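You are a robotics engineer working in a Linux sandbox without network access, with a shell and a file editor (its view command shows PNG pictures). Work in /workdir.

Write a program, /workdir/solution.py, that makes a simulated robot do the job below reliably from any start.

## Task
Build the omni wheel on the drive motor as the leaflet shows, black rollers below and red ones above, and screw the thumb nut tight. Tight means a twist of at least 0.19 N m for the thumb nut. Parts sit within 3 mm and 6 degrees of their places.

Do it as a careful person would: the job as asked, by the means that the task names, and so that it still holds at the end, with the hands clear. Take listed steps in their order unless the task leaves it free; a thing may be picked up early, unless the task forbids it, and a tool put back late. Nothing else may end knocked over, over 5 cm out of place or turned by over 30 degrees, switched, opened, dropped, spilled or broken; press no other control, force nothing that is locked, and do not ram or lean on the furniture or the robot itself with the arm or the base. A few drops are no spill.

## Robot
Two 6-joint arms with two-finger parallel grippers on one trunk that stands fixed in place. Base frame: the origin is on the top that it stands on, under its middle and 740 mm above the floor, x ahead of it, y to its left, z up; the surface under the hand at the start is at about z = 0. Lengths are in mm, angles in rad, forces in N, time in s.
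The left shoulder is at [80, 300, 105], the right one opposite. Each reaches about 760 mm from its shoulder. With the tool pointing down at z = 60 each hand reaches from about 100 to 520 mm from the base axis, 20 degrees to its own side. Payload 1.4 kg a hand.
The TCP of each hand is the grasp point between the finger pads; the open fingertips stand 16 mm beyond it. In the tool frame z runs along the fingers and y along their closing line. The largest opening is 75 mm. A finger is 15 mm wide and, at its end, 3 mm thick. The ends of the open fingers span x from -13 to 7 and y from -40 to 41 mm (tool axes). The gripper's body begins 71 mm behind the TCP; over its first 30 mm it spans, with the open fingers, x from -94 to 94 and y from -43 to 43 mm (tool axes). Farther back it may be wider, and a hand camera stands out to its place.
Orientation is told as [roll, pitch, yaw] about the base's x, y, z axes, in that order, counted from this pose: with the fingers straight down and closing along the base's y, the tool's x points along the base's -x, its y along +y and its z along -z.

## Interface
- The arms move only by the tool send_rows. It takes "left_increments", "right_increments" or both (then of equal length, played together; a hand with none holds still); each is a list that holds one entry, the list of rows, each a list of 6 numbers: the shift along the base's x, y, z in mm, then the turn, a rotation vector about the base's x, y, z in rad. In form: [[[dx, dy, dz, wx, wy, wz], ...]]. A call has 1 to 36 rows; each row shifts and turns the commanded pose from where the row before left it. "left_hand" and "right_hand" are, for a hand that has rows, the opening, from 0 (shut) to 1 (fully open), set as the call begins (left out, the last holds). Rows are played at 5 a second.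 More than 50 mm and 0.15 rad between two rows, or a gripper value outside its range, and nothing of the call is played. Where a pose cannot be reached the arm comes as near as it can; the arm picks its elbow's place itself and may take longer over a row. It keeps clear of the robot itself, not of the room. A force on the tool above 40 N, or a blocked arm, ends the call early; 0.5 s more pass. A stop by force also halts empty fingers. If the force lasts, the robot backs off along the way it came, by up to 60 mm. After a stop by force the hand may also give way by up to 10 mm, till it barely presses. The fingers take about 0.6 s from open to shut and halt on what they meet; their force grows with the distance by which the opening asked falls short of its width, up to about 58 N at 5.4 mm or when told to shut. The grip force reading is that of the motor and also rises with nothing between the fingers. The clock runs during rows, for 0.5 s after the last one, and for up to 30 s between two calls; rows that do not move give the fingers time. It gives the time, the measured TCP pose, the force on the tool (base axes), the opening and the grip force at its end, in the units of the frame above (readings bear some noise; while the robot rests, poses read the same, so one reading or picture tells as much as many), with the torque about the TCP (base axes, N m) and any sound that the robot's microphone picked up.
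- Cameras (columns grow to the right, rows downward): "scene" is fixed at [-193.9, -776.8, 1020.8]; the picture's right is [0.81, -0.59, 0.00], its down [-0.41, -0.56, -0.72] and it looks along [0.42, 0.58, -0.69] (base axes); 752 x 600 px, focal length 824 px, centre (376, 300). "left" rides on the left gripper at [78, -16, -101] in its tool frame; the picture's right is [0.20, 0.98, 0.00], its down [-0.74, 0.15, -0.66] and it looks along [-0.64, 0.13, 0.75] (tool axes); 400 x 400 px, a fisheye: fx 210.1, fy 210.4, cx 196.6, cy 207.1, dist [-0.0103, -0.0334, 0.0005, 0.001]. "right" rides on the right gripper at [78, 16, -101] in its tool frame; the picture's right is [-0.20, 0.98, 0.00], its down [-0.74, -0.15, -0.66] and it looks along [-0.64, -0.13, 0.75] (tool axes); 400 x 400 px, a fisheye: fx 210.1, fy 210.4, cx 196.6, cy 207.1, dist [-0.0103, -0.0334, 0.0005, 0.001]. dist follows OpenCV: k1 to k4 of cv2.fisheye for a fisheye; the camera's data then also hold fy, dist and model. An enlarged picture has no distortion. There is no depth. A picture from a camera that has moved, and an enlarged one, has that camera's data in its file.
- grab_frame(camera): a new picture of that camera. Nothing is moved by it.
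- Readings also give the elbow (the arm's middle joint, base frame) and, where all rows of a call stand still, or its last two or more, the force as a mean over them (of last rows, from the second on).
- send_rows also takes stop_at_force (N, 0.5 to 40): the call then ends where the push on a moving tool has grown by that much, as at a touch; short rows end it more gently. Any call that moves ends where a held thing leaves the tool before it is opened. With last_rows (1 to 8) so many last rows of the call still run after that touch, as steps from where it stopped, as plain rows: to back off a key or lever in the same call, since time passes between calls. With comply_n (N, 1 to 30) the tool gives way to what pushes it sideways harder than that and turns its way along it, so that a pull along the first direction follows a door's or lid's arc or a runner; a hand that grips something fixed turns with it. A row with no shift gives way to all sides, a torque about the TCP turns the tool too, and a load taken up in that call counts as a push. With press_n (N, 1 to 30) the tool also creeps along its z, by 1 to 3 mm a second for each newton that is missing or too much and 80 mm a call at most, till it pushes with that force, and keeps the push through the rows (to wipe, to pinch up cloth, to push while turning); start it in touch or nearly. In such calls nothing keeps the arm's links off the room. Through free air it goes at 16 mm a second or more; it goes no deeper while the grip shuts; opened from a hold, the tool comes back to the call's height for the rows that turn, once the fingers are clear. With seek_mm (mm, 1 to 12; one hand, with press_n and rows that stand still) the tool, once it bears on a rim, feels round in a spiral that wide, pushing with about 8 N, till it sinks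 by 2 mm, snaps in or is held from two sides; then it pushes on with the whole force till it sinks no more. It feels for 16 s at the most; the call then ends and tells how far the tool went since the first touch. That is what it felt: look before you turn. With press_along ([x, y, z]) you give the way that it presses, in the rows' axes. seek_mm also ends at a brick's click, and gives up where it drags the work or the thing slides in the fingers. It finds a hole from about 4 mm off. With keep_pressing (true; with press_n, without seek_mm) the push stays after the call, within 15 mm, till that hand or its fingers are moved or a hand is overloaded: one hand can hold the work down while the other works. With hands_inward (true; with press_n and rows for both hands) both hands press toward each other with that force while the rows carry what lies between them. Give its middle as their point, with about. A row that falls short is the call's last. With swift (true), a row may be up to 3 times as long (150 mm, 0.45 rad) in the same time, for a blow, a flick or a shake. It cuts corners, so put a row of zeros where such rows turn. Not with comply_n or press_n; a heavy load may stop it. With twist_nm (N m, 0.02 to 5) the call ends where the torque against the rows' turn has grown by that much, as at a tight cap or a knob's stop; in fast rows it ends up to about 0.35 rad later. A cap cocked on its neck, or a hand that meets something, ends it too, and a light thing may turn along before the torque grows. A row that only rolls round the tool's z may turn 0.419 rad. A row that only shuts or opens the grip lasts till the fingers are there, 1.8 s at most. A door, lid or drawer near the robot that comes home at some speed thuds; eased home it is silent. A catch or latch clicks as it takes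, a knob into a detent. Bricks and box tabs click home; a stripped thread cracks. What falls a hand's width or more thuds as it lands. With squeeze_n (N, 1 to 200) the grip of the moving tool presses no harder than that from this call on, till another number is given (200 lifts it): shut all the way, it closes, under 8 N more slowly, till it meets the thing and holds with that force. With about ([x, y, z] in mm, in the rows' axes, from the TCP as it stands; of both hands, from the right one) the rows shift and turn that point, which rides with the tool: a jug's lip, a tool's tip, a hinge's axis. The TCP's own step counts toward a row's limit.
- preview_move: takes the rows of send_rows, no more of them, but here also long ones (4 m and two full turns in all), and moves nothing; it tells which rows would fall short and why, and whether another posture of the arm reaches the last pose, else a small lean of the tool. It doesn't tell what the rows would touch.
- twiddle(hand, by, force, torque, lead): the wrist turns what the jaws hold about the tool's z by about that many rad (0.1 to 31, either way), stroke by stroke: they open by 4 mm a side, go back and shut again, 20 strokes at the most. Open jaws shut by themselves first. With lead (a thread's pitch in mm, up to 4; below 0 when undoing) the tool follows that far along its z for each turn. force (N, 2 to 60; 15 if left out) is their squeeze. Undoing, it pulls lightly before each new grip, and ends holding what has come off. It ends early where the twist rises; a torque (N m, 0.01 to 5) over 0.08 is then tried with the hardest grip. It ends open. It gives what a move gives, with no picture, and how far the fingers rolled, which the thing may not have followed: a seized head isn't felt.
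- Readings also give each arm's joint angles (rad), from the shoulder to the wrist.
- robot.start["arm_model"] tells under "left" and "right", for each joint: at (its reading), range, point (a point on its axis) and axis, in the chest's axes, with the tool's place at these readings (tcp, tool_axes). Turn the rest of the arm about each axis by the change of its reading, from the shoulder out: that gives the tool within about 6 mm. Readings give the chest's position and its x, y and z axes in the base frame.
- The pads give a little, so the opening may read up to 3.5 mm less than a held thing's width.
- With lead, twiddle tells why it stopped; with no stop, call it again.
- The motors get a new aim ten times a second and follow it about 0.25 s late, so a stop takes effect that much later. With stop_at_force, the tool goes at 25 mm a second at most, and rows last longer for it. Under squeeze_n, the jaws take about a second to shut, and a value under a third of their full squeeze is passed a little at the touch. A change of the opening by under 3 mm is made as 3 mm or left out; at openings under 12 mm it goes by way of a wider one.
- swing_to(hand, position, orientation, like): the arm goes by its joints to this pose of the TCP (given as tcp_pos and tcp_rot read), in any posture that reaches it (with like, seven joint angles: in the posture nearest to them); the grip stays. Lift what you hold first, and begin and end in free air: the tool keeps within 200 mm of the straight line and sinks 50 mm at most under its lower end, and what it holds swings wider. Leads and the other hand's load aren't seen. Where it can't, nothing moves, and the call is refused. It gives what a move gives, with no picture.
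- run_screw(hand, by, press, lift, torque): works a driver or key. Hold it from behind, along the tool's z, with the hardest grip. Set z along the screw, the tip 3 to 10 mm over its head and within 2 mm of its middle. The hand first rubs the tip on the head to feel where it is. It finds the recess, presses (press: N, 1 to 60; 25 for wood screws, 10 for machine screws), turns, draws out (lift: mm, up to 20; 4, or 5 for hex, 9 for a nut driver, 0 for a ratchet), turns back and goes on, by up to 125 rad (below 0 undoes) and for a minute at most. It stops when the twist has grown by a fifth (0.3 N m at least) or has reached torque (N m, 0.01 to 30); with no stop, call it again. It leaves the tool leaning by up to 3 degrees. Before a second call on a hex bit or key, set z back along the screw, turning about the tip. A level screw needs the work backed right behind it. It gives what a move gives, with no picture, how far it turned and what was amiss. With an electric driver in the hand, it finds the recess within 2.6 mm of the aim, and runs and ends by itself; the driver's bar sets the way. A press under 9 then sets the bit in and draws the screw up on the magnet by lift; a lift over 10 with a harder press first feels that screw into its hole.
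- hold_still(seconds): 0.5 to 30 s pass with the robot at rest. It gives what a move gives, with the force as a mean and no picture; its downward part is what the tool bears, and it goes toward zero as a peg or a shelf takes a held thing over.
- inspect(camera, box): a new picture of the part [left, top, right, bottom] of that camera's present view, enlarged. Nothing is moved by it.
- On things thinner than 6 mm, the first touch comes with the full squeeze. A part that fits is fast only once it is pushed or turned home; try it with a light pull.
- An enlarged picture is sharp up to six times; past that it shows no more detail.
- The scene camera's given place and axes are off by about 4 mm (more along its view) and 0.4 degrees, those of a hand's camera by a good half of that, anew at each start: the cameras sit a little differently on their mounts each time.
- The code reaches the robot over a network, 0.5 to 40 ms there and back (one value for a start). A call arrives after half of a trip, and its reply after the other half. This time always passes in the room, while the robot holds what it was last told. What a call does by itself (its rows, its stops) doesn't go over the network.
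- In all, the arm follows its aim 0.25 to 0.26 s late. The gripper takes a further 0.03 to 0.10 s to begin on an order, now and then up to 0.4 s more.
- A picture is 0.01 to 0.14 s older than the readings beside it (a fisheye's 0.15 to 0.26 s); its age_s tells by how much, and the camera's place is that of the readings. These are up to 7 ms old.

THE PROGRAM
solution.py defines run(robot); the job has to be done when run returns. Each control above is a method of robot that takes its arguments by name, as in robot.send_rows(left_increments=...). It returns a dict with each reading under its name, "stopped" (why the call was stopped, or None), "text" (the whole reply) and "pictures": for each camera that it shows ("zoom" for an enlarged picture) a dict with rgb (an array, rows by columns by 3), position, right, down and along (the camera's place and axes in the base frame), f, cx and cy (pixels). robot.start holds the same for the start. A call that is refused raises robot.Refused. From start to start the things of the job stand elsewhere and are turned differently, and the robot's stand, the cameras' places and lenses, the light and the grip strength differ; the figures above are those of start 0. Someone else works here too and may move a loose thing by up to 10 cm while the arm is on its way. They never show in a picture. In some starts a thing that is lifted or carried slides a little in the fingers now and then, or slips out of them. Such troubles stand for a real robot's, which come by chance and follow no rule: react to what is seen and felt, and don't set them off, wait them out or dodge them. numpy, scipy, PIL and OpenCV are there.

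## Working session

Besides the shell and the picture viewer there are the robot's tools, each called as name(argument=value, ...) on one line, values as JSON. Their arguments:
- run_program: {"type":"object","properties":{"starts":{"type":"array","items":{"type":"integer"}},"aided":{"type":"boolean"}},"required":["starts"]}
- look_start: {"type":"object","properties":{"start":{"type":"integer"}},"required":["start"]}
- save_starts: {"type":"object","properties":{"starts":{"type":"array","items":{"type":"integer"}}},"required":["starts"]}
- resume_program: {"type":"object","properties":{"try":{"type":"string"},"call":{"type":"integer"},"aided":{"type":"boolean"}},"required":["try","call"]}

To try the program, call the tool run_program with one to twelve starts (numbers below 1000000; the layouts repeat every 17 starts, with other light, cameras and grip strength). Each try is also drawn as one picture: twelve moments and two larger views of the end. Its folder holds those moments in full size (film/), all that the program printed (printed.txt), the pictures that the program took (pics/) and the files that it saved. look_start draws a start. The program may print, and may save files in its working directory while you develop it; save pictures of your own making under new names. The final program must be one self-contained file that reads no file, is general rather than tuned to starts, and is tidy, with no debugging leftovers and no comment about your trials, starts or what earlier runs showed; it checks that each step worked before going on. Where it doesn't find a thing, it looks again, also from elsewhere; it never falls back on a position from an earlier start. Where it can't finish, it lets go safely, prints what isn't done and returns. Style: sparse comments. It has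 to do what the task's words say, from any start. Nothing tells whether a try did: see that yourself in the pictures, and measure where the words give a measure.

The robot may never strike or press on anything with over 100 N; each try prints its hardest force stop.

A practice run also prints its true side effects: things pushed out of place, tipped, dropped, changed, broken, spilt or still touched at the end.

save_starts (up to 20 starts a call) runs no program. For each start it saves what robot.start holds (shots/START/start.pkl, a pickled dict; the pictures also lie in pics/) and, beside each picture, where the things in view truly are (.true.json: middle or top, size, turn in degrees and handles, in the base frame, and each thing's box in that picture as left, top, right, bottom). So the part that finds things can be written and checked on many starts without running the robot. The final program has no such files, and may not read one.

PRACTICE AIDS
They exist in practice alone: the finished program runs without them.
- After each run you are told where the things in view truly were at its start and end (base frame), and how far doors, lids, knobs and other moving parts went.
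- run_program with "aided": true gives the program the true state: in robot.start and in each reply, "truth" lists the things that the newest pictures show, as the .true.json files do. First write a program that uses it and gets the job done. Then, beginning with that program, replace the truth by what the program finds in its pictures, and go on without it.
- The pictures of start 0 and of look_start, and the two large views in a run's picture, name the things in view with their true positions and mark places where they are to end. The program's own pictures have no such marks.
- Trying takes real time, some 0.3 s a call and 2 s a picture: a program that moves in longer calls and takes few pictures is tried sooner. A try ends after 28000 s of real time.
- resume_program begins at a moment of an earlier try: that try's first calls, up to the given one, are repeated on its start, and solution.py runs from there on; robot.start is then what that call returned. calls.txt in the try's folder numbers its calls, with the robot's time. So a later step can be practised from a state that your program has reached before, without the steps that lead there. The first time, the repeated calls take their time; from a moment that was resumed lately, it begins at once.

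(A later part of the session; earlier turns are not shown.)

```bash
cd /workdir/dev; python3 build.py; cat src/a_base.py src/b_shapes.py src/c_fit.py
```

```text
"""Builds the omni wheel on the drive motor: white plate, black rollers, blue plate, red rollers, yellow plate, nut."""
import collections
import contextlib
import functools
import itertools

import cv2
import numpy as np
from scipy import ndimage
from scipy.spatial import ConvexHull, cKDTree
from scipy.spatial.transform import Rotation

DEG = np.pi / 180
UP = np.array([0.0, 0.0, 1.0])
DOWN = np.diag([-1.0, 1.0, -1.0])


# ---------------------------------------------------------------- poses

def unit(v):
    v = np.asarray(v, float)
    return v / np.maximum(np.linalg.norm(v, axis=-1, keepdims=True), 1e-12)


def rot(v):
    return cv2.Rodrigues(np.array(v, float))[0]


def rotvec(R):
    return Rotation.from_matrix(R).as_rotvec()


def pose(p=(0, 0, 0), R=None):
    T = np.eye(4)
    T[:3, 3] = p
    if R is not None:
        T[:3, :3] = R
    return T


def upright(p, yaw=0.0):
    return pose(p, rot([0, 0, yaw]))


def inv(T):
    return pose(-T[:3, :3].T @ T[:3, 3], T[:3, :3].T)


def apply(T, P):
    return np.asarray(P, float) @ T[:3, :3].T + T[:3, 3]


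def shifted(T, d):
    return pose(T[:3, 3] + d, T[:3, :3])


def nudged(T, x):
    return pose(T[:3, 3] + x[:3], rot(x[3:]) @ T[:3, :3])


def offset(A, B):
    """The shift and the turn that lead from pose B to pose A."""
    return np.r_[A[:3, 3] - B[:3, 3], rotvec(A[:3, :3] @ B[:3, :3].T)]


def yaw_of(T):
    return np.arctan2(T[1, 0] - T[0, 1], T[0, 0] + T[1, 1])


def tilt_of(T):
    return np.arccos(np.clip(T[2, 2], -1, 1))


def wrap(a, period=2 * np.pi):
    return (a + period / 2) % period - period / 2


def turn_between(a, b):
    axis = np.cross(a, b)
    return rot(unit(axis) * np.arctan2(np.linalg.norm(axis), np.dot(a, b)))


def norm(v):
    return np.linalg.norm(v, axis=-1)


# ---------------------------------------------------------------- shapes

class Solid:
    """A convex piece, with its outward planes and its edges cut into short lengths."""

    def __init__(self, points, colour=None, drawn=True):
        points = np.asarray(points, float)
        hull = ConvexHull(points)
        self.colour, self.points = colour, points[hull.vertices]
        self.planes = np.unique(hull.equations.round(5), axis=0)
        self.middle = (points.min(0) + points.max(0)) / 2
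        self.radius = norm(points - self.middle).max()
        self.triangles = points[hull.simplices]
        self.edges = []
        if not drawn:
            return
        normals = hull.equations[:, :3]
        for i, (corners, others) in enumerate(zip(hull.simplices, hull.neighbors)):
            for k, j in enumerate(others):
                if j > i and normals[i] @ normals[j] < 0.99999:
                    a, b = points[np.delete(corners, k)]
                    n = int(np.ceil(norm(b - a) / 2.0))
                    self.edges += [[a + (b - a) * (m + 0.5) / n, (b - a) / n, normals[i], normals[j]]
                                   for m in range(n)]

    def outside(self, P):
        """How far points lie outside (a lower bound), negative within."""
        return (P @ self.planes[:, :3].T + self.planes[:, 3]).max(-1)

    def blocks(self, eye, P):
        ray = P - eye
        t = np.clip((ray @ (self.middle - eye)) / (ray * ray).sum(1), 0, 1)
        near = np.flatnonzero(norm(eye + t[:, None] * ray - self.middle) < self.radius)
        hit = np.zeros(len(P), bool)
        slope = ray[near] @ self.planes[:, :3].T
        slope[np.abs(slope) < 1e-9] = 1e-9
        t = -(self.planes[:, :3] @ eye + self.planes[:, 3]) / slope
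        enter = np.where(slope < 0, t, 0).max(1, initial=0)
        hit[near] = enter < np.where(slope > 0, t, 1).min(1, initial=1)
        return hit


class Shape:
    """A union of convex pieces; only the edges that lie on its surface are kept."""

    def __init__(self, solids):
        self.solids = solids
        edges = np.array([e for s in solids for e in s.edges]).reshape(-1, 4, 3)
        colour = np.array([s.colour for s in solids for _ in s.edges], object)
        p, n1, n2 = edges[:, 0], edges[:, 2], edges[:, 3]
        split = unit(n1 - n2)
        a, b = (self.outside(p + 0.25 * unit(n + k * split)) < 0 for n, k in ((n1, 3), (n2, -3)))
        a, b = a | (self.outside(p + 0.2 * (n1 - 0.5 * n2)) < 0), b | (self.outside(p + 0.2 * (n2 - 0.5 * n1)) < 0)
        sharp = (n1 * n2).sum(1) < 0.85
        keep = (self.outside(p + 0.1 * unit(n1 + n2)) > 0) & ~(sharp & (a | b))
        self.p, self.t, self.n1, self.n2 = edges[keep].transpose(1, 0, 2)
        self.sharp, self.colour = sharp[keep], colour[keep]
        self.points = np.concatenate([s.points for s in solids])

    def outside(self, P):
        return np.min([s.outside(P) for s in self.solids], 0)

    def blocks(self, eye, P):
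        return np.any([s.blocks(eye, P) for s in self.solids], 0)

    @functools.lru_cache(None)
    def skin(self, step):
        """Points about a step apart on the surface."""
        found = []
        for corners in np.concatenate([s.triangles for s in self.solids]):
            n = int(norm(corners - np.roll(corners, 1, 0)).max() / step * 1.3) + 1
            i, j = np.triu_indices(n + 1)
            found.append(np.c_[i, j - i, n - j] @ corners / n)
        P = np.concatenate(found)
        return P[np.unique((P / step).round().astype(int), axis=0, return_index=True)[1]]


def ring(r, z, n=40):
    a = np.arange(n) * 2 * np.pi / n
    return np.c_[r * np.cos(a), r * np.sin(a), np.full(n, z)]


def lathe(profile, n=40):
    return np.concatenate([ring(r, z, n) for r, z in profile])


def prism(outline, z0, z1, yaw=0.0):
    return apply(upright([0, 0, 0], yaw), [[x, y, z] for x, y in outline for z in (z0, z1)])


def box(x0, x1, y0, y1, z0, z1):
    return np.array(list(itertools.product((x0, x1), (y0, y1), (z0, z1))), float)


def rounded_box(hx, hy, z0, z1, r):
    a = np.linspace(0, np.pi / 2, 5)
    cap = np.array([[np.cos(u) * np.cos(v), np.sin(u) * np.cos(v), np.sin(v)] for u in a for v in a])
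    corner = r * np.unique(cap.round(9), axis=0) + [hx - r, hy - r, (z1 - z0) / 2 - r]
    return np.concatenate([corner * s for s in box(-1, 1, -1, 1, -1, 1)]) + [0, 0, (z0 + z1) / 2]


HOLE, HUB, SEAT_RADIUS = 8.3, 17.0, 46.0
QUARTERS = np.arange(4) * np.pi / 2


def hub(z0, z1, colour):
    a = np.linspace(-np.pi / 4, np.pi / 4, 11)
    outline = [(HOLE, -HOLE), (HOLE, HOLE)] + list(zip(HUB * np.cos(a), HUB * np.sin(a)))
    return [Solid(prism(outline, z0, z1, q), colour) for q in QUARTERS]


def star(z0, z1, yaw, colour, notched):
    """Four arms with wedge-shaped heads; at yaw 0 they lie on the diagonals."""
    rim = [(52.4, 21), (52.4, 26.5), (48.5, 33.9), (41, 41), (21, 21)]
    spoke = [(13, -6.5), (13, 6.5), (38, 6.5), (38, -6.5)]
    pieces = []
    for q in QUARTERS + yaw:
        pieces.append(prism(spoke, z0, z1, q + np.pi / 4))
        for flip in (1, -1):
            half = [prism(rim, z0, z1 - 6 if notched else z1)]
            if notched:
                half += [prism([(51.6, 27.7), (48.5, 33.9), (41, 41), (27.7, 27.7)], z1 - 6, z1),
                         np.r_[prism([(21, 21), (41.3, 21), (41.3, 27.7), (27.7, 27.7)], z1 - 6, z1),
                               box(42, 43, 21, 27.7, z1 - 6, z1 - 1.8)],
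                         np.r_[box(50.6, 52.4, 21, 26.5, z1 - 6, z1), box(49, 50, 21, 26.5, z1 - 6, z1 - 1.8)]]
            pieces += [apply(upright([0, 0, 0], q), h if flip > 0 else h[:, [1, 0, 2]]) for h in half]
    return [Solid(p, colour) for p in pieces]


def roller(colour):
    x = np.linspace(-20, 20, 11)
    barrel = lathe(zip(np.sqrt(60 ** 2 - x ** 2) - SEAT_RADIUS, x), 32)
    pin = lathe([(2.1, -26.5), (2.5, -26.1), (2.5, 26.1), (2.1, 26.5)], 16)
    return Shape([Solid(barrel[:, [2, 0, 1]], colour), Solid(pin[:, [2, 0, 1]], "steel")])


COLLAR_TOP, SQUARE_TOP, SHAFT_TOP = 80.0, 126.5, 143.0


def motor():
    square = np.r_[box(-8, 8, -8, 8, 79, 123.8), box(-5.9, 5.9, -5.9, 5.9, SQUARE_TOP, SQUARE_TOP)]
    return Shape([Solid(rounded_box(64.8, 59.8, 0, 12.4, 2), "grey"),
                  Solid(rounded_box(29, 29, 9, 56, 2.8), "black"),
                  Solid(rounded_box(30.2, 30.2, 49.3, 66, 5), "steel"),
                  Solid(lathe([(16.8, 63), (16.8, 79.3)]), "steel"),
                  Solid(square, "steel"),
                  Solid(lathe([(4.7, SQUARE_TOP), (4.7, 140), (4, SHAFT_TOP)], 24), "steel")])


def nut(detailed=False):
    rim = [(18.05, 4), (18.05, 15.4), (17.45, 16)] if detailed else [(17.8, 4), (17.8, 16)]
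    wedge = np.concatenate([ring(r, z)[:6] for r, z in rim] + [ring(5.6, z, 8)[:2] for z in (4, 16)])
    pieces = [apply(upright([0, 0, 0], k * np.pi / 4), wedge) for k in range(8)]
    return Shape([Solid(p, "brass") for p in pieces + [lathe([(10.9, 0), (10.9, 4.5)])] * detailed])


def rack():
    posts = [box(x + e - 2.5, x + e + 2.5, y - 7, y + 7, 4, 26) for x, y in RACK_SEATS for e in (-24, 24)]
    return Shape([Solid(box(-85, 85, -98, 98, 0, 4), "grey")] + [Solid(p, "grey", False) for p in posts])


def finger():
    """The finger on the +y side with the hand shut, in the tool's frame."""
    cuts = [np.r_[box(x0, x1, y0, y0 + 0.8, z, z), box(x0 + 0.9, x1 - 1.1, y1, y1, z, z)] for z, x0, x1, y0, y1 in (
        (16, -5.4, 5, 0, 2.9), (14.8, -6.4, 6, 0, 3.2), (0.6, -19.2, 6.7, 0, 5.1), (-20, -36, 8.1, 1.1, 8.9),
        (-32, -50, 9.5, 1.3, 14), (-48, -88, 11, 1.5, 21), (-58, -94, 12, 1.5, 22))]
    return Shape([Solid(np.r_[a, b], "black", a[0, 2] > 0) for a, b in zip(cuts, cuts[1:])])


def palm():
    return Shape([Solid(p, None, False) for p in (box(-94, 6, -43, 43, -90, -68), box(-94, -30, -25, 25, -68, -58),
                                                  lathe([(32, -90), (32, -200)], 12) - [44, 0, 0])])


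def fittings():
    """The hand camera on its bracket, and the box opposite."""
    bracket = np.r_[box(70, 85, -24, 24, -125, -110), box(-20, -5, -8, 8, -175, -160)]
    return Shape([Solid(p, None, False) for p in (box(61, 95, -33, 33, -125, -85), bracket,
                                                  box(-112, -70, -20, 20, -135, -90))])


RACK_SEATS = list(itertools.product((-45, 45), (-75, -25, 25, 75)))
MAST = np.array([[0.0, 0, 60], [-165, 0, 540]])
FINGER, PALM, FITTINGS = finger(), palm(), fittings()
LINK = Shape([Solid(lathe([(50, 0), (50, 264)], 12), None, False)])
SHEET = Shape([Solid([(x, y + e, z) for x in (-210, 210) for y, z in ((-71, -134), (71, 134)) for e in (0, 2)], "grey")])
SHAPES = {
    "white": Shape(hub(0, 12, "white") + star(0, 12, 0, "white", True)),
    "blue": Shape(hub(0, 28, "blue") + star(0, 7, 0, "blue", False) + star(16, 28, np.pi / 4, "blue", True)),
    "yellow": Shape(hub(0, 7, "yellow") + star(0, 7, np.pi / 4, "yellow", False)),
    "black": roller("black"),
    "red": roller("red"),
    "nut": nut(),
    "motor": motor(),
    "rack": rack(),
    "leaflet": Shape([Solid([(x, y, z) for x in (-210, 210) for y, z in ((-97, 0), (45, 268), (97, 0))], None, False)]),
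    "mast": Shape([Solid(lathe([(52, 0), (52, 65)], 12), None, False),
                   Solid(np.concatenate([ring(24, 0, 8) + end for end in MAST]), None, False)]),
}
CLOSE_UPS = SHAPES | {"nut": nut(True)}


# ---------------------------------------------------------------- pictures and model fitting

def ramp(x, a, b):
    return np.clip((x - a) / (b - a), 0, 1)


def tint_of(rgb):
    """The camera's colour cast and brightness, from the green table top."""
    level = np.log(rgb[::3, ::3].reshape(-1, 3) + 8.0)
    red, green, blue = level.T
    table = (2 * green - red - blue > 0.2) & (green > np.maximum(red, blue) + 0.04) & (green > 3.9)
    return np.median(level[table], 0) + [0.16, 0, 0.13] if table.sum() > 50 else np.full(3, 5.0)


def likeness(rgb, tint, name, faded=1.0):
    """How well pixels suit a colour, or that colour faded by glare, from 0 to 1."""
    level = np.log(rgb + 8.0) - tint
    u, w, bright = faded * (level[..., 0] - level[..., 1]), faded * (level[..., 2] - level[..., 1]), level.max(-1)
    if name == "blue":
        return ramp(w - u, 0.25, 0.5) * ramp(w, 0.1, 0.25)
    if name == "yellow":
        return ramp(w, -0.42, -0.62) * ramp(u, 0.65, 0.45) * ramp(u, -0.05, 0.08)
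    if name == "brass":
        return ramp(w, -0.22, -0.4) * ramp(u, -0.12, -0.02)
    if name == "red":
        return ramp(u, 0.4, 0.7) * ramp(w, -0.5, -0.3)
    if name == "green":
        return ramp(u + w, -0.12, -0.22) * ramp(np.abs(u - w), 0.3, 0.18)
    if name == "black":
        return ramp(bright, -0.45, -0.75) * ramp(np.hypot(u, w), 0.3, 0.18)
    if name == "steel":
        return ramp(np.hypot(u, w), 0.4, 0.25)
    neutral = ramp(np.hypot(u, w), 0.18, 0.1)
    return neutral * ramp(bright, -0.25, 0.15) if name == "white" else neutral


class View:
    """A picture with its camera; T takes the camera's axes (right, down, along) into the base frame."""

    def __init__(self, data, tint=None, fixed=False):
        self.rgb, self.fixed = np.ascontiguousarray(data["rgb"]), fixed
        self.tint = tint_of(self.rgb) if tint is None else tint
        axes = np.array([data["right"], data["down"], data["along"]], float).T
        self.T = pose(data["position"], rot(rotvec(axes)))
        self.f = np.array([data["f"], data.get("fy", data["f"])], float)
        self.c = np.array([data["cx"], data["cy"]], float) - 0.5
        self.k = np.array(data["dist"], float) if data.get("model") == "fisheye" else None
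        self.size = np.array(self.rgb.shape[1::-1])
        self.smooth = cv2.GaussianBlur(self.rgb.astype(np.float32), (0, 0), 0.7)

    @property
    def eye(self):
        return self.T[:3, 3]

    def project(self, P):
        d = (np.asarray(P, float) - self.eye) @ self.T[:3, :3]
        if self.k is None:
            return d[..., :2] / np.maximum(d[..., 2:], 1e-3) * self.f + self.c
        r = np.maximum(norm(d[..., :2]), 1e-9)
        a = np.minimum(np.arctan2(r, d[..., 2]), 1.4)
        a = a * np.polyval(np.r_[self.k[::-1], 1], a * a)
        return d[..., :2] * (a / r)[..., None] * self.f + self.c

    def inside(self, uv, margin=2):
        ok = ((uv >= margin) & (uv <= self.size - 1 - margin)).all(-1)
        return ok if self.k is None else ok & (norm(uv - self.c) < 1.02 * self.f[0] - margin)

    def sample(self, uv):
        flat = np.clip(uv, -9, 9999).reshape(-1, uv.shape[-2], 2).astype(np.float32)
        out = cv2.remap(self.smooth, flat, None, cv2.INTER_LINEAR, borderMode=cv2.BORDER_REPLICATE)
        return out.reshape(uv.shape[:-1] + (3,))

    def shows(self, P, colour):
        """How well the picture suits a colour at these points; 0 outside it."""
        uv = self.project(P)
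        return likeness(self.sample(uv), self.tint, colour) * self.inside(uv)


def visible_edges(view, items, blockers=(), limit=500):
    """Points on the visible edges of the (shape, pose) items: place, direction, outward side, outline, colour."""
    found = []
    for shape, T in items:
        eye = apply(inv(T), view.eye)
        to_eye = unit(eye - shape.p)
        f1, f2 = (to_eye * shape.n1).sum(1), (to_eye * shape.n2).sum(1)
        outline = f1 * f2 < 0
        k = outline | (shape.sharp & (f1 > 0.08) & (f2 > 0.08))
        R = T[:3, :3]
        found.append((apply(T, shape.p[k]), shape.t[k] @ R.T, unit(shape.n1[k] + shape.n2[k]) @ R.T,
                      outline[k], shape.colour[k]))
    p, t, out, outline, colour = (np.concatenate(x) for x in zip(*found))
    uv = view.project(p)
    length = np.minimum(norm(view.project(p + t) - uv), 50) * view.inside(uv, 3)
    step = max(length.sum() / (2 * limit), 2.0)
    k = np.flatnonzero(np.diff(np.floor(np.cumsum(length) / step), prepend=0) > 0)
    for shape, T in list(items) + list(blockers):
        if len(k):
            k = k[~shape.blocks(apply(inv(T), view.eye), apply(inv(T), p[k] + 0.15 * out[k]))]
    return p[k], unit(t[k]), out[k], outline[k], colour[k]


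class Probe:
    """Search lines across the model's edges in one view, with the picture's edge strength along them."""

    def __init__(self, view, items, blockers, reach, limit):
        self.view = view
        self.p, t, out, self.outline, self.colour = visible_edges(view, items, blockers, limit)
        if len(self.p) < 4:
            self.p = self.p[:0]
            return
        self.uv = view.project(self.p)
        along = unit(view.project(self.p + 0.1 * t) - self.uv)
        n = np.c_[-along[:, 1], along[:, 0]]
        self.n = n * np.where(((view.project(self.p + 0.1 * out) - self.uv) * n).sum(1) < 0, -1, 1)[:, None]
        steps = np.arange(-reach - 3, reach + 4)
        line = self.uv[:, None] + steps[None, :, None] * self.n[:, None]
        rgb = sum(view.sample(line + s * along[:, None]) for s in (-1.3, 0, 1.3)) / 3
        level = np.log(rgb + 14)
        change = level[:, 2:] - level[:, :-2]
        grey = change.mean(2, keepdims=True)
        slope = np.sqrt(grey[..., 0] ** 2 + 2 * ((change - grey) ** 2).sum(2))
        left, mid, right = slope[:, 1:-3], slope[:, 2:-2], slope[:, 3:-1]
        peak = (mid > left) & (mid >= right) & view.inside(line[:, 3:-3])
        self.at = steps[3:-3] + np.clip(0.5 * (left - right) / np.minimum(left - 2 * mid + right, -1e-9), -0.5, 0.5)
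        height = mid - 0.5 * np.minimum(slope[:, :-4], slope[:, 4:])
        self.strength = peak * np.clip((height - 0.025) / 0.09, 0, 1)
        for name in set(self.colour):
            k = self.colour == name
            like = likeness(rgb[k], view.tint, name)
            if name in ("blue", "red", "yellow"):
                like = np.maximum(like, 0.8 * likeness(rgb[k], view.tint, name, 2.2))
            inner = np.maximum(like[:, :-6], like[:, 1:-5])
            outer = np.minimum(like[:, 5:-1], like[:, 6:])
            if name == "white":
                inner = np.maximum(inner, 0.6 * likeness(rgb[k], view.tint, "grey")[:, 1:-5])
            self.strength[k] *= inner * np.where(self.outline[k, None], 1 - 0.5 * outer, 0.2 + 0.5 * outer)

    def match(self, points, sigma):
        """For each line: how far along it the likely edge lies from the point, and how sure that is."""
        gap = self.at - ((self.view.project(points) - self.uv) * self.n).sum(1)[:, None]
        w = self.strength * np.exp(-0.5 * (gap / sigma) ** 2)
        total = w.sum(1)
        return (w * gap).sum(1) / (total + 1e-9), total / (total + 0.25)


class Fit:
    def __init__(self, T, score, count):
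        self.T, self.score, self.count = T, score, count
        self.merit = score * min(count / 80, 1)


def fit(views, parts, T, prior=None, blockers=(), reaches=(16, 8, 4), limit=400):
    """Moves the rigid set of (shape, pose) parts from pose T till its edges lie on those of the pictures.

    prior is (pose, 6 x 6 information matrix) for shift and turn in the frame of the fit.
    """
    home, stiffness = prior or (T, np.diag([1 / 30.0 ** 2] * 3 + [1 / 0.3 ** 2] * 3))
    score, count = 0.0, 0
    for reach in reaches:
        probes = [Probe(v, [(s, T @ L) for s, L in parts], blockers, reach, limit) for v in views]
        probes = [(p, apply(inv(T), p.p)) for p in probes if len(p.p)]
        if not probes:
            return Fit(T, 0.0, 0)
        for sigma in np.maximum(reach * np.array([0.55, 0.45, 0.35, 0.27, 0.2, 0.2]), 0.8):
            H, g = stiffness.copy(), stiffness @ offset(home, T)
            for probe, local in probes:
                P = apply(T, local)
                gap, w = probe.match(P, sigma)
                uv = probe.view.project(P)
                J = np.stack([((probe.view.project(P + 0.05 * e) - uv) * probe.n).sum(1) / 0.05 for e in np.eye(3)], 1)
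                J = np.c_[J, np.cross(P - T[:3, 3], J)]
                w = w / (10 * sigma ** 2)
                H += J.T @ (J * w[:, None])
                g += J.T @ (w * gap)
            T = nudged(T, np.linalg.solve(H, g))
        sure = np.concatenate([probe.match(apply(T, local), 1.0)[1] for probe, local in probes])
        score, count = sure.mean() / 0.8, len(sure)
    return Fit(T, score, count)


# ---------------------------------------------------------------- searching a picture

CELL = 2.5
SEARCH = {  # colour, height of the outline over the table, over the part's origin, yaws to try
    "white": ("white", 15, 10, np.arange(0, 90, 7.5)),
    "blue": ("blue", 26, 22, np.arange(0, 90, 7.5)),
    "yellow": ("yellow", 19, 6, np.arange(0, 90, 7.5)),
    "black": ("black", 21, 0, np.arange(0, 180, 15)),
    "red": ("red", 21, 0, np.arange(0, 180, 15)),
    "nut": ("yellow", 11, 11, [0]),
    "motor": ("grey", 6, 6, np.arange(0, 180, 7.5)),
    "rack": ("grey", 4, 4, np.arange(0, 180, 7.5)),
}


@functools.lru_cache(None)
def stencils(name):
    """The thing's outline from above at each yaw: positive within, negative in a band around it."""
    shape, made = SHAPES[name], []
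    n = int(norm(shape.points[:, :2]).max() / CELL) + 7
    for yaw in SEARCH[name][3]:
        mask = np.zeros((2 * n + 1, 2 * n + 1), np.uint8)
        for solid in shape.solids:
            if solid.colour != "steel":
                xy = apply(upright([0, 0, 0], yaw * DEG), solid.points)[:, 1::-1] / CELL + n
                cv2.fillConvexPoly(mask, cv2.convexHull((16 * xy).round().astype(np.int32)), 1, shift=4)
        within, around = ndimage.distance_transform_edt(mask), ndimage.distance_transform_edt(1 - mask)
        within, around = (within > 1) & (within < 9), (around > 1) & (around < 6)
        made.append((within / within.sum() - around / around.sum()).astype(np.float32))
    return made


def hunt(view, name, middle=(300, 0), reach=650, count=4):
    """Rough poses at which the picture, laid out on the table, looks like the thing; the best first."""
    colour, z, lift, yaws = SEARCH[name]
    steps = np.arange(-reach - 90, reach + 90, CELL)
    P = np.stack(np.meshgrid(middle[0] + steps, middle[1] + steps, [z], indexing="ij"), -1)[:, :, 0]
    like = view.shows(P, colour)
    if colour == "grey":
        like = np.maximum(like, 0.6 * view.inside(view.project(P))) * (1 - view.shows(P, "green"))
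    scores = np.array([cv2.filter2D(like.astype(np.float32), -1, k) for k in stencils(name)])
    best = scores.max(0) * (norm(P[..., :2] - middle[:2]) < reach)
    peaks = np.argwhere((best == ndimage.maximum_filter(best, 13)) & (best > 0.2))
    peaks = sorted(map(tuple, peaks), key=lambda ij: -best[ij])[:count]
    return [upright(P[i, j] - lift * UP, yaws[scores[:, i, j].argmax()] * DEG) for i, j in peaks]


def spread(mm, degrees):
    """An information matrix for a pose that is known to about so much."""
    return np.diag(1 / np.r_[np.broadcast_to(mm, 3), np.broadcast_to(degrees, 3) * DEG] ** 2)


def scattered(T, rings, step=11.0):
    return [shifted(T, d) for k in range(rings + 1) for d in ring(k * step, 0, max(6 * k, 1))]


def lookalikes(name, T, riders=()):
    square = (0, 90, 180, 270) if riders else (0, 90)
    angles = {"blue": (0, 22.5, 45, 67.5), "motor": square, "rack": square, "red": (0, 40, -40), "black": (0, 40, -40)}
    return [T @ upright([0, 0, 0], a * DEG) for a in angles.get(name, [0])]


def lock_on(view, name, starts, blockers=(), riders=()):
    """Fits a thing from each of some rough poses, and gives the best fit."""
    pivot = pose(90 * UP * (name == "motor"))
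    parts = [(s, inv(pivot) @ L) for s, L in [(SHAPES[name], np.eye(4)), *riders]]
    here = (starts[0] @ pivot)[:3, 3]
    wide = np.clip(9 * norm(view.project(here + view.T[:3, 0]) - view.project(here)), 4, 24)
    reaches = np.geomspace(wide, 3, 3).round().astype(int)
    known = spread([15, 15, 6 if view.fixed else 12], [1, 1, 20] if view.fixed and name not in PLATES else [8, 8, 20])
    best = max((fit([view], parts, T @ pivot, (T @ pivot, known), blockers, reaches, 150) for T in starts),
               key=lambda f: f.merit)
    for _ in range(2):
        best = fit([view], parts, best.T, (shifted(best.T, (here[2] - best.T[2, 3]) * UP), known), blockers, reaches[1:])
    best.T = best.T @ inv(pivot)
    return best


def slipped(X, tool):
    """Poses that a held part may have slid or swung to between the pads."""
    pads = shifted(tool, 12 * tool[:3, 2])
    slid = [shifted(X, tool[:3, :3] @ d[[0, 2, 1]]) for k in range(3) for d in ring(4 * k, 0, max(6 * k, 1))]
    swung = [shifted(pads @ pose(R=rot([0, a * DEG, 0])) @ inv(pads) @ X, -drop * UP)
             for a in (-40, -25, -12, 12, 25, 40) for drop in (0, 5)]
    return slid + swung


def find_near(view, name, T, blockers, riders):
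    """Finds a thing about where it is thought to be, or else within a hand's breadth of there."""
    best = lock_on(view, name, scattered(T, 3 if name in ("motor", "rack") else 2), blockers, riders)
    if best.merit > 0.65:
        return best
    starts = [[shifted(S, z * UP) for z in (16, -16) for S in scattered(T, 3, 14)]]
    starts += [[S for L in lookalikes(name, rough, riders) for S in scattered(L, 1)]
               for rough in [best.T] + hunt(view, name, T[:3, 3], 130, 3)]
    return max([best] + [lock_on(view, name, some, blockers, riders) for some in starts],
               key=lambda f: f.merit - norm(f.T[:3, 3] - T[:3, 3]) / 1000 - abs(yaw_of(inv(T) @ f.T)) / 40)


def grounded(view, p, z):
    """The point at the same bearing and distance from the camera, but at a known height."""
    d, drop = p - view.eye, z - view.eye[2]
    return view.eye + unit(d * [1, 1, 0]) * np.sqrt(max(d @ d - drop ** 2, 1)) + drop * UP


DRAWINGS = {  # the leaflet's main blots by colour: right and up from the middle of the sheet, radius
    (0.7, 0.7, 0.7): [(-52, 22, 28), (48, 20, 26), (152, 20, 26), (-152, -108, 28), (-50, -110, 28)],
    (0.35, 0.35, 0.35): [(-150, 22, 34), (48, 62, 24), (55, -105, 36)],
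    (0.2, 0.3, 0.55): [(152, 63, 26), (182, 105, 12)],
    (0.7, 0.45, 0.5): [(-153, -68, 24), (-115, -26, 12)],
    (0.7, 0.4, 0.2): [(-50, -70, 18), (-53, -26, 13), (52, -55, 31), (152, -90, 47)],
}


def leaflet_match(view, places, step):
    """How well the picture agrees with the leaflet standing at each of the places (x, y, z, yaw)."""
    u, v = (a.ravel() for a in np.meshgrid(np.arange(-200, 201, step), np.arange(135, -170, -step)))
    ink = np.where(v[:, None] < -152, [0.55, 0.7, 0.58], 1.0)
    for colour, blots in DRAWINGS.items():
        for a, b, r in blots:
            ink[np.hypot(u - a, v - b) < r] = colour
    y, z, c, s = -97 + 0.47 * (v + 152), 0.88 * (v + 152), np.cos(places[:, 3:]), np.sin(places[:, 3:])
    uv = view.project(places[:, None, :3] + np.stack(np.broadcast_arrays(c * u - s * y, s * u + c * y, z), -1))
    w = view.inside(uv)[..., None] + 1e-6
    seen, ink = (x - (w * x).sum(1, keepdims=True) / w.sum(1, keepdims=True)
                 for x in (np.log(view.sample(uv) + 14), np.log(ink)[None]))
    seen, ink = (w * (x - 0.6 * x.mean(2, keepdims=True)) for x in (seen, ink))
    size = (seen ** 2).sum((1, 2)) * (ink ** 2).sum((1, 2)) + 1e-3
    return (seen * ink).sum((1, 2)) * np.sqrt(w.mean((1, 2)) / size)


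def find_leaflet(view):
    """Finds the leaflet, which faces the middle of the table, by its drawings and then by its edges."""
    places = np.array([(x, y, z, np.arctan2(y, x - 250) - np.pi / 2 + a * DEG)
                       for x in range(150, 851, 25) for y in range(-550, 551, 25) if 200 < np.hypot(x - 250, y) < 620
                       for z in ([0] if view.fixed else range(-44, 45, 22)) for a in range(-56, 57, 7)])
    rng = np.random.default_rng(0)
    for step, keep, sway in ((50, 1500, 0), (25, 30, 0), (12, 8, 12), (12, 4, 8), (12, 1, 4)):
        more = np.repeat(places, 40 if sway else 0, 0)
        places = np.r_[places, rng.normal(more, sway * np.array([1, 1, 0.1 if view.fixed else 1, 0.005]))]
        scores = np.concatenate([leaflet_match(view, places[k:k + 3000], step) for k in range(0, len(places), 3000)])
        places = places[np.argsort(-scores)[:keep]]
    middle = pose([0, -25, 134])
    T = upright(places[0, :3], places[0, 3]) @ middle
    known = spread([30, 30, 4], [0.5, 0.5, 8]) if view.fixed else spread(40, 8)
    found = fit([view], [(SHEET, np.eye(4))], T, (T, known), (), (12, 8, 5, 3))
    T = upright(grounded(view, found.T[:3, 3], middle[2, 3]), yaw_of(found.T)) @ inv(middle)
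    return Fit(T, min(found.score, 1.6 * scores.max()), found.count)
```

```bash
cd /workdir/dev; cat src/d_kin.py src/e_robot.py src/f_plan.py
```

```text
# ---------------------------------------------------------------- kinematics

def turns(axis, angles):
    return Rotation.from_rotvec(np.outer(angles, np.eye(3)[axis])).as_matrix()


class Chain:
    """One arm: base yaw, three pitch joints, wrist yaw and roll. Works on arrays of postures and poses."""

    def __init__(self, model, chest):
        self.used = [i for i, axis in enumerate(model["axis"]) if np.any(axis)]
        self.low, self.high = np.array(model["range"])[self.used].T
        self.zero = np.array([0, 0, 0, 0, np.pi / 2, 0])
        points, axes, T = [], [], chest
        for k, straight in zip(self.used, self.zero):
            p, a = np.array(model["point"][k]), unit(model["axis"][k])
            points.append(apply(T, p))
            axes.append(T[:3, :3] @ a)
            R = rot(a * (straight - model["at"][k]))
            T = T @ pose(p - R @ p, R)
        self.sign = np.sign(np.array(axes)[range(6), [2, 1, 1, 1, 0, 2]])
        self.foot = points[0] * [1, 1, 0]
        wrist = np.array([points[5][0], points[5][1], points[4][2]])
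        self.links = np.diff([self.foot, points[1], points[2], points[3], wrist, apply(T, model["tcp"])], axis=0)

    def frames(self, q):
        """The tool's poses and the places of shoulder, elbow, wrist joint, wrist centre and TCP."""
        a = (np.atleast_2d(q) - self.zero) * self.sign
        stages = [turns(2, a[:, 0])]
        for k in (1, 2, 3):
            stages.append(stages[-1] @ turns(1, a[:, k]))
        stages.append(stages[-1] @ turns(0, a[:, 4]) @ turns(2, a[:, 5]))
        points = self.foot + np.cumsum([R @ link for R, link in zip(stages, self.links)], 0).swapaxes(0, 1)
        T = np.tile(np.eye(4), (len(a), 1, 1))
        T[:, :3, :3], T[:, :3, 3] = stages[-1], points[:, -1]
        return (T, points) if np.ndim(q) == 2 else (T[0], points[0])

    def forward(self, q):
        return self.frames(q)[0]

    def solve(self, poses):
        """Joint angles, without regard to the limits; a pose out of reach gets a stretched elbow."""
        T = np.reshape(poses, (-1, 4, 4))
        w = T[:, :3, 3] - T[:, :3, :3] @ self.links[4] - self.foot
        heading = np.arctan2(w[:, 1], w[:, 0])
        M = turns(2, -heading) @ T[:, :3, :3]
        pitch = wrap(np.arctan2(M[:, 0, 2], M[:, 2, 2]) - 2) + 2
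        shoulder, upper, fore, last = (complex(z, x) for x, _, z in self.links[:4])
        d = w[:, 2] + 1j * norm(w[:, :2]) - shoulder - last * np.exp(1j * pitch)
        bend = np.arccos(np.clip((abs(d) ** 2 - abs(upper) ** 2 - abs(fore) ** 2) / (2 * abs(upper * fore)), -1, 1))
        elbow = bend - np.angle(fore / upper)
        lift = np.angle(d / (upper + fore * np.exp(1j * elbow)))
        a = np.c_[heading, lift, elbow, pitch - lift - elbow, -np.arcsin(np.clip(M[:, 1, 2], -1, 1)),
                  np.arctan2(M[:, 1, 0], M[:, 1, 1])]
        q = a * self.sign + self.zero
        return q if np.ndim(poses) == 3 else q[0]

    def slack(self, q):
        """The least room to a joint limit, or to an elbow that is all but stretched."""
        return np.minimum(np.minimum(q - self.low, self.high - q).min(-1), (q[..., 2] - 0.5) / 2)


# ---------------------------------------------------------------- the robot

class Setback(Exception):
    """A step did not go as meant; the work is looked over and the step begun anew."""


class Moved(Setback):
    """A thing was found in a new place, which has been noted."""


class Camera:
    def __init__(self, robot, name):
        self.robot, self.name = robot, name
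        self.lens = View(robot.start["pictures"][name])
        self.fix = np.eye(4)

    def view(self, data):
        view = View(data, self.lens.tint, self.name == "scene")
        view.T = view.T @ self.fix
        return view

    def whole(self):
        return self.view(self.robot.grab_frame(camera=self.name)["pictures"][self.name])

    def zoom(self, P, margin=6.0):
        """An enlarged picture that holds the points, with a margin in mm."""
        lens = self.lens
        d = apply(inv(lens.T), P)
        flat = np.clip(d[:, :2] / np.maximum(d[:, 2:], 1), -1.1, 1.1)
        middle = (flat.min(0) + flat.max(0)) / 2
        half = max(np.ptp(flat, axis=0).max() / 2 + margin / max(d[:, 2].mean(), 60), 0.08 * lens.size[1] / lens.f[0])
        (u0, v0), (u1, v1) = lens.project(apply(lens.T, [[*middle - [half, 0], 1], [*middle + [half, 0], 1]]))
        tall = 8 if lens.k is not None else half * lens.f[0]
        corners = np.clip([u0, (v0 + v1) / 2 - tall, u1, (v0 + v1) / 2 + tall], 0, np.tile(lens.size, 2))
        if (corners[2:] - corners[:2]).min() < 12:
            return self.whole()
        return self.view(self.robot.inspect(camera=self.name, box=[int(c) for c in corners.round()])["pictures"]["zoom"])


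LAG = np.array([7, 19, 18, 18, 15, 18]) * 1e-3
SAG = np.array([0, 1, 4, 1, 0, 0]) * 1e-3
LAG_GAIN = np.array([0.3, 0.2, 0.2, 0.2, 0.25, 0.3])
SAG_GAIN = np.array([0.0, 0.4, 0.4, 0.4, 0.25, 0.15])
MIRROR = np.diag([1.0, -1.0, 1.0, 1.0])
BULK = np.r_[FITTINGS.skin(35), PALM.points, box(-10, 7, -35, 35, 16, 16)]


def hand_parts(T, gap):
    side = pose([0, gap / 2, 0])
    return [(FINGER, T @ side), (FINGER, T @ MIRROR @ side), (PALM, T)]


@functools.lru_cache(None)
def hand_points(gap, fine=True):
    P = FINGER.skin(8)
    if fine:
        P = np.r_[P, FINGER.skin(2)[FINGER.skin(2)[:, 2] > -5], FINGER.skin(3)[FINGER.skin(3)[:, 0] > -40]]
    P = P + [0, gap / 2, 0]
    return np.r_[P, P * [1, -1, 1], PALM.skin(10 if fine else 20), FITTINGS.skin(15)]


class Arm:
    """Drives one arm by its joints, allowing for each one's sag under gravity and lag from friction."""

    def __init__(self, robot, side):
        self.robot, self.side, self.camera = robot, side, Camera(robot, side)
        chest = pose(robot.start["chest position"], np.array(robot.start["chest axes"], float).T)
        self.chain = Chain(robot.start["arm_model"][side], chest)
        self.aim = self.reading(robot.start)
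        self.mount = inv(self.aim) @ self.camera.lens.T
        self.load, self.lag, self.sag = None, LAG, SAG
        self.read(robot.start)

    def reading(self, reply):
        R = Rotation.from_euler("xyz", reply[self.side + "_tcp_rot"]).as_matrix() @ DOWN
        return pose(reply[self.side + "_tcp_pos"], R)

    def read(self, reply):
        self.T = self.reading(reply)
        self.q = self.chain.solve(self.T)
        self.gap, self.twist = reply[self.side + "_finger_gap"], reply[self.side + "_ft_torque"][2]
        self.reply = reply
        self.camera.lens.T = self.T @ self.mount

    def held(self):
        return self.T @ self.load.T

    def parts(self):
        return hand_parts(self.T, self.gap)

    def with_load(self):
        return self.parts() + ([(self.load.shape, self.held())] if self.load else [])

    def column(self):
        return LINK, pose(self.chain.foot - 110 * UP)

    def body(self):
        joints = self.chain.frames(self.q)[1]
        links = [(LINK, pose(a, turn_between(UP, b - a))) for a, b in zip(joints[:2], joints[1:3])]
        return [self.column(), *links, (FITTINGS, self.T), *self.with_load()]

    def own_room(self, q):
        """Room to spare between the hand and the arm's own column and upper arm, and between the arm and the mast."""
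        T, joints = self.chain.frames(q)
        hand = np.einsum("nij,pj->npi", T[:, :3, :3], BULK) + T[:, None, :3, 3]
        links = np.concatenate([np.linspace(joints[:, k], joints[:, k + 1], 8, axis=1) for k in range(3)], 1)
        palm, foot, room = (T @ [-44, 0, -70, 1])[:, None, :3], self.chain.foot[None], []
        for P, a, b, least in ((hand, foot, foot + 105 * UP, 78), (hand, joints[:, 0], joints[:, 1], 60),
                               (palm, joints[:, 0], joints[:, 1], 109), (links, MAST[:1], MAST[1:], 85)):
            d, axis = P - a[:, None], (b - a)[:, None]
            along = np.clip((d * axis).sum(2) / (axis * axis).sum(2), 0, 1)
            room.append(norm(d - along[..., None] * axis).min(1) - least)
        return np.min(room, 0)

    def slack(self, poses):
        """How freely the arm takes these poses; under 0.03 it does not."""
        q = self.chain.solve(poses)
        return np.minimum(self.chain.slack(q), 0.03 + self.own_room(q) / 160)

    def calibrate(self):
        """Finds where the camera truly sits, from where it sees the open fingertips."""
        fingers = hand_parts(np.eye(4), self.gap)[:2]
        tips = np.concatenate([apply(self.T @ L, FINGER.points[FINGER.points[:, 2] > -10]) for _, L in fingers])
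        found = fit([self.camera.zoom(tips, 9)], fingers, self.T, (self.T, spread(4, 0.1)), (), (24, 12, 6, 4))
        if found.score > 0.5:
            mount = inv(found.T) @ self.T @ self.mount
            self.camera.fix = self.camera.fix @ inv(self.mount) @ mount
            self.mount = mount
            self.read(self.reply)
        return found.score > 0.5

    def play(self, postures, gap=None, **options):
        """Sends one row for each posture, keeping count of the robot's aim; tells whether all were in reach."""
        chain, reached = self.chain, True
        poses = list(chain.forward(np.clip(np.array(postures) - self.sag, chain.low + 0.004, chain.high - 0.004)))
        if gap is not None:
            options[self.side + "_hand"] = float(np.clip(gap / 75, 0, 1))
        while poses:
            rows = []
            while poses and len(rows) < 36:
                d = offset(poses[0], self.aim)
                n = int(max(norm(d[:3]) / 48, norm(d[3:]) / 0.145)) + 1
                rows.append([*(d[:3] / n).round(1).tolist(), *(d[3:] / n).round(4).tolist()])
                self.aim = nudged(self.aim, np.array(rows[-1]))
                poses = poses[n == 1:]
            self.read(self.robot.send_rows(**{self.side + "_increments": [rows]}, **options))
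            if self.reply["stopped"]:
                self.aim = self.T
                raise Setback(self.reply["stopped"])
            if "short by" in self.reply["text"]:
                log('SHORT', [l for l in self.reply["text"].splitlines() if "short by" in l])
                reached = False
                self.reset_aim()
        return reached

    def reset_aim(self):
        """Makes the present pose the robot's aim, which shifts unseen when a row falls short."""
        here, now = self.T, {key: list(self.reply[f"{self.side}_{key}"]) for key in ("tcp_pos", "tcp_rot", "joint angles")}
        with contextlib.suppress(self.robot.Refused):
            self.read(self.robot.swing_to(hand=self.side, position=now["tcp_pos"], orientation=now["tcp_rot"],
                                          like=now["joint angles"]))
            self.aim = self.T if self.reply["stopped"] else here

    def follow(self, path, step=30.0, gap=None, extra=0.0, wait=0, **options):
        """Goes through the postures, then takes the push off the joints so that they stay where they are."""
        postures = [self.q] * wait
        for a, b in zip([self.q, *path], path):
            d = offset(*self.chain.forward(np.array([b, a])))
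            n = int(max(norm(d[:3]), 250 * norm(d[3:]), 250 * np.abs(b - a).max()) / step) + 1
            way = np.clip((b - a) / 0.002, -1, 1)
            postures += list(np.linspace(a, b, n + 1)[1:] + (self.lag + extra) * way)
        reached = self.play(postures + [postures[-1]] * 2 + [b] * 2, gap, **options)
        log('  mv', self.side, step, extra, gap, *[np.round(1e3 * x, 1).tolist() for x in (b, b - a, self.q - b, self.sag, self.lag)])
        if reached and not extra and gap != 0:
            miss = np.clip(self.q - b, -0.02, 0.02) * np.abs(way)
            self.sag = np.clip(self.sag + SAG_GAIN * miss, -0.03, 0.03)
            self.lag = np.clip(self.lag - LAG_GAIN * miss * way, 0.4 * LAG, 2 * LAG)

    def eased(self, T):
        """The posture for a pose, with the tool leaning outward as far as the wrist needs it."""
        side = np.cross(unit((T[:3, 3] - self.chain.foot) * [1, 1, 0]), UP)
        q = self.chain.solve(np.array([nudged(T, np.r_[0, 0, 0, side * a]) for a in np.arange(0, 1.2, 0.02)]))
        return q[np.argmax(np.minimum(self.chain.slack(q), 0.04))]

    def aloft(self, heading, height):
        """The drawn-in posture at a heading, which counts toward the middle of the table."""
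        turn = -np.sign(self.chain.foot[1]) * heading * DEG
        return self.eased(upright(self.chain.foot, turn) @ pose([190, 0, height], DOWN))

    def line(self, T):
        """Postures along the straight way to a pose."""
        d = offset(T, self.T)
        n = int(max(norm(d[:3]), 100 * norm(d[3:])) / 25) + 1
        return [self.eased(nudged(self.T, d * (k + 1) / n)) for k in range(n)]

    def glide(self, T, step=15.0, gap=None):
        self.follow(self.line(T), step, gap)

    def grip(self, gap, rows=5, **options):
        self.play([self.q] * rows, gap, **options)

    def raised(self, q, dz):
        """The posture with the TCP so much higher, by the shoulder alone."""
        shoulder, *_, tcp = self.chain.frames(q)[1]
        d = tcp - shoulder
        return q - np.eye(6)[1] * (np.arcsin(np.clip((d[2] + dz) / norm(d), -1, 1)) - np.arcsin(d[2] / norm(d)))

    def wrist_steps(self, point, moves):
        """Turns of the three wrist joints that shift a point of the tool along x and y and turn it about z."""
        local = pose(apply(inv(self.T), point))
        here, *moved = self.chain.forward(self.q + 1e-3 * np.eye(7, 6, -1)[[0, 4, 5, 6]]) @ local
        J = np.array([offset(T, here)[[0, 1, 5]] for T in moved]) / 1e-3
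        return np.asarray(moves) @ np.linalg.inv(J) @ np.eye(6)[3:]

    def trim(self, point, shift, turn=0.0):
        """A fine move of a point of the tool: sideways by the wrist, up or down by the shoulder."""
        q = self.q + self.wrist_steps(point, [shift[0], shift[1], turn])
        rise = shift[2] + point[2] - apply(self.chain.forward(q) @ inv(self.T), point)[2]
        self.follow([self.raised(q, rise) if abs(rise) > 1.2 else q])

    def sink(self, depth, push=0.0):
        self.follow([self.raised(self.q, -depth)], 7, extra=push)

    def rock(self, depth, twist, aside):
        """Bears down lightly while the wrist sways, twists and moves aside, so that the held part feels its way in."""
        t = np.arange(31) * np.pi / 5
        rise = np.minimum(t / np.pi, 1)[:, None]
        sway = np.c_[1.5 * np.cos(t), 1.5 * np.sin(t), twist * np.sin(0.7 * t)]
        steps = self.wrist_steps(self.held()[:3, 3], rise * (aside + sway * rise[::-1]))
        path = self.raised(self.q, -depth) + np.eye(6)[1] * (self.lag[1] + 0.015) + steps
        self.play([*(path + self.lag * np.clip(np.gradient(steps, axis=0) / 0.001, -1, 1)), path[-1], path[-1]])


# ---------------------------------------------------------------- planning

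PLATES = {"white": (80.0, 12.0, 0.0), "blue": (92.0, 28.0, np.pi / 4), "yellow": (120.0, 7.0, np.pi / 4)}
ROLLERS = {"black": "white", "red": "blue"}
PIN_DEPTH, THREAD_TOP, NUT_SEAT, PITCH = 3.5, 136.0, 127.0, 1.5


def seats(plate):
    """The rollers' places in a plate, in its own frame."""
    _, thick, gaps = PLATES[plate]
    return [upright([0, 0, 0], gaps + q) @ upright([SEAT_RADIUS, 0, thick - PIN_DEPTH], np.pi / 2) for q in QUARTERS]


def turned(axis, angle):
    return pose(R=rot(np.eye(3)[axis] * angle))


def alike(name, T, like):
    """The pose that looks the same as T and lies nearest to another."""
    if name in ROLLERS or name == "nut":
        k = 0 if name in ROLLERS else 2
        axis = T[:3, k] * np.sign(T[:3, k] @ like[:3, k])
        return pose(T[:3, 3], turn_between(like[:3, k], axis) @ like[:3, :3])
    period = np.pi if name == "rack" else np.pi / 2
    return T @ turned(2, np.round(yaw_of(inv(T) @ like) / period) * period)


def pinch(pitch, depth):
    """The pitched tool with its lowest corner so deep under the origin, and the fingers centred at that level."""
    R = rot([0, -pitch, 0]) @ DOWN
    P = FINGER.skin(1)[FINGER.skin(1)[:, 2] > -8] @ R.T
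    level = P[:, 2].min() + depth
    x = P[P[:, 2] < level, 0]
    return pose([-(x.min() + x.max()) / 2, 0, -level], R)


@functools.lru_cache(None)
def grips(name):
    """The ways to hold a part, as (cost, tool in the part's frame), and the turns that leave the part the same."""
    if name in PLATES:
        _, thick, gaps = PLATES[name]
        ways = [(((a - 17) / 14) ** 2, upright([0, 0, thick], gaps) @ pinch(a * DEG, 6 if 5 < a < 30 else 4.8))
                for a in range(-15, 56, 5)]
        return ways, [(0.0, turned(2, q)) for q in QUARTERS]
    if name == "nut":
        ways = [(((a - 10) / 20) ** 2, pose([0, 0, 16]) @ pinch(a * DEG, 9)) for a in range(-15, 56, 5)]
        return ways, [(0.0, turned(2, a * DEG)) for a in range(0, 360, 15)]
    ways = [(((a - 8) / 22) ** 2 + (x / 5) ** 2, pose([x, 0, 0], rot([0, -a * DEG, 0]) @ DOWN) @ pose([2, 0, -10]))
            for a in range(-25, 51, 5) for x in (0, -5, 5)]
    return ways, [((a / 22) ** 2, turned(2, flip) @ turned(0, a * DEG)) for a in range(-35, 36, 5) for flip in (0, np.pi)]


class Thing:
    def __init__(self, name, T):
        self.name, self.shape, self.T = name, SHAPES[name], T

    @property
    def place(self):
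        return self.T[:3, 3]

    @property
    def part(self):
        return self.shape, self.T


class Room:
    """How much room the hand has, from 0 to 4, among the parts it watches and the others, which are less sure."""

    def __init__(self, watched, others):
        near = [apply(T, s.skin(2)) for s, T in watched]
        far = [apply(T, s.skin(8)) - drop * UP for s, T in others for drop in (0, 30, 60)]
        self.near, self.far = (cKDTree(np.concatenate(P + [[[0, 0, -999]]]), balanced_tree=False) for P in (near, far))

    def around(self, T, gap):
        fine, rough = hand_points(gap), hand_points(gap, False)
        near = self.near.query(apply(T, fine), distance_upper_bound=10)[0] / np.clip(0.08 * norm(fine), 4, 10)
        far = self.far.query(apply(T, rough), distance_upper_bound=40)[0] / np.minimum(12 + 0.22 * norm(rough), 40)
        return min(4 * near.min(), 4 * far.min(), apply(T, fine)[:, 2].min() + 4, 4.0)


def best_hold(arm, X, tool, turns_, room, gap, rises=(0,), bound=np.inf):
    """The cheapest of the alike tool poses at a part's pose X: (cost, the turn chosen)."""
    poses = np.array([X @ S @ tool for _, S in turns_])
    slack = np.min([arm.slack(pose(z * UP) @ poses) for z in rises], 0)
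    costs = np.array([c for c, _ in turns_]) + (np.maximum(0.22 - slack, 0) / 0.11) ** 2
    best = bound, None
    for i in np.argsort(costs):
        if costs[i] >= best[0]:
            break
        if slack[i] > 0.03:
            free = room.around(poses[i], gap)
            cost = costs[i] + ((4 - free) / 1.1) ** 2
            if free > 0.8 and cost < best[0]:
                best = cost, turns_[i][1]
    return best


def best_sweep(arm, M, tool, room, gap):
    """The longest clockwise stroke at the nut: (cost, the turn at which it begins, its angle)."""
    yaws = np.arange(0, 720, 5) * DEG
    poses = np.array([M @ upright(NUT_SEAT * UP, a) @ tool for a in yaws[:72]])
    ok = np.min([arm.slack(pose(z * UP) @ poses) for z in (0, 16)], 0) > 0.09
    ok[ok] = [room.around(T, gap) > 1.5 for T in poses[ok]]
    run = list(itertools.accumulate(np.tile(ok, 2), lambda n, good: (n + 1) * good, initial=0))[1:]
    angle = min(5 * (max(run) - 1), 130)
    if angle < 45:
        return np.inf, None, 0.0
    return 3 * (130 / angle - 1), turned(2, yaws[np.argmax(run)] - (5 * (max(run) - 1) - angle) / 2 * DEG), angle * DEG


def route(arm, goal, parts):
    """Postures that lead to the goal, over or around the parts."""
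    chain = arm.chain
    tree = cKDTree(np.concatenate([apply(T, s.skin(8)) + droop * UP for s, T in parts for droop in (0, 15)]))
    body = hand_points(round(arm.gap), False)[::2]
    if arm.load:
        body = np.r_[body, apply(arm.load.T, arm.load.shape.skin(10))]

    def room(q):
        T, joints = chain.frames(q)
        hand = np.einsum("nij,pj->npi", T[:, :3, :3], body) + T[:, None, :3, 3]
        links = np.concatenate([np.linspace(joints[:, k], joints[:, k + 1], 7, axis=1) for k in range(3)], 1)[:, 3:]
        return np.min([tree.query(hand, distance_upper_bound=35)[0].min(1), hand[..., 2].min(1) + 10,
                       tree.query(links, distance_upper_bound=80)[0].min(1) - 45,
                       np.minimum(arm.own_room(q) + 15, 35)], 0)

    def over(q, z, radius):
        T = chain.forward(q)
        out = (T[:3, 3] - chain.foot) * [1, 1, 0]
        return arm.eased(shifted(T, max(z - T[2, 3], 0) * UP - unit(out) * max(norm(out) - radius, 0)))

    @functools.lru_cache(None)
    def leg(a, b):
        q = np.linspace(a, b, int(np.abs(np.subtract(a, b)).max() / 0.04) + 2)
        tcp, free = chain.forward(q)[:, :3, 3], room(q)
        steps = norm(np.diff(tcp, axis=0)) + 40 * norm(np.diff(q, axis=0))
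        return steps @ (1 + ((35 - free[1:]) / 7) ** 2 + 500 * (free[1:] < least))

    here, there = room(np.array([arm.q, goal]))
    least = min(8, 0.8 * here, max(0.8 * there, 3))
    stops = [[tuple(over(q, z, r)) for z, r in itertools.product((0, 110, 200, 280, 360), (900, 260, 160))
              if z > 150 or r > 500] for q in (arm.q, goal)]
    ways = [(tuple(arm.q), a, b, tuple(goal)) for k, a in enumerate(stops[0]) for b in (stops[1][0], stops[1][k])]
    ways += [(tuple(arm.q), tuple(arm.q), b, tuple(goal)) for b in stops[1]]
    way = min(ways, key=lambda w: sum(leg(a, b) for a, b in zip(w, w[1:])))
    if sum(leg(a, b) for a, b in zip(way, way[1:])) > 15000:
        raise Setback("no free way for the " + arm.side + " arm")
    return [np.array(b) for a, b in zip(way, way[1:]) if np.abs(np.subtract(a, b)).max() > 0.002] or [goal]
```

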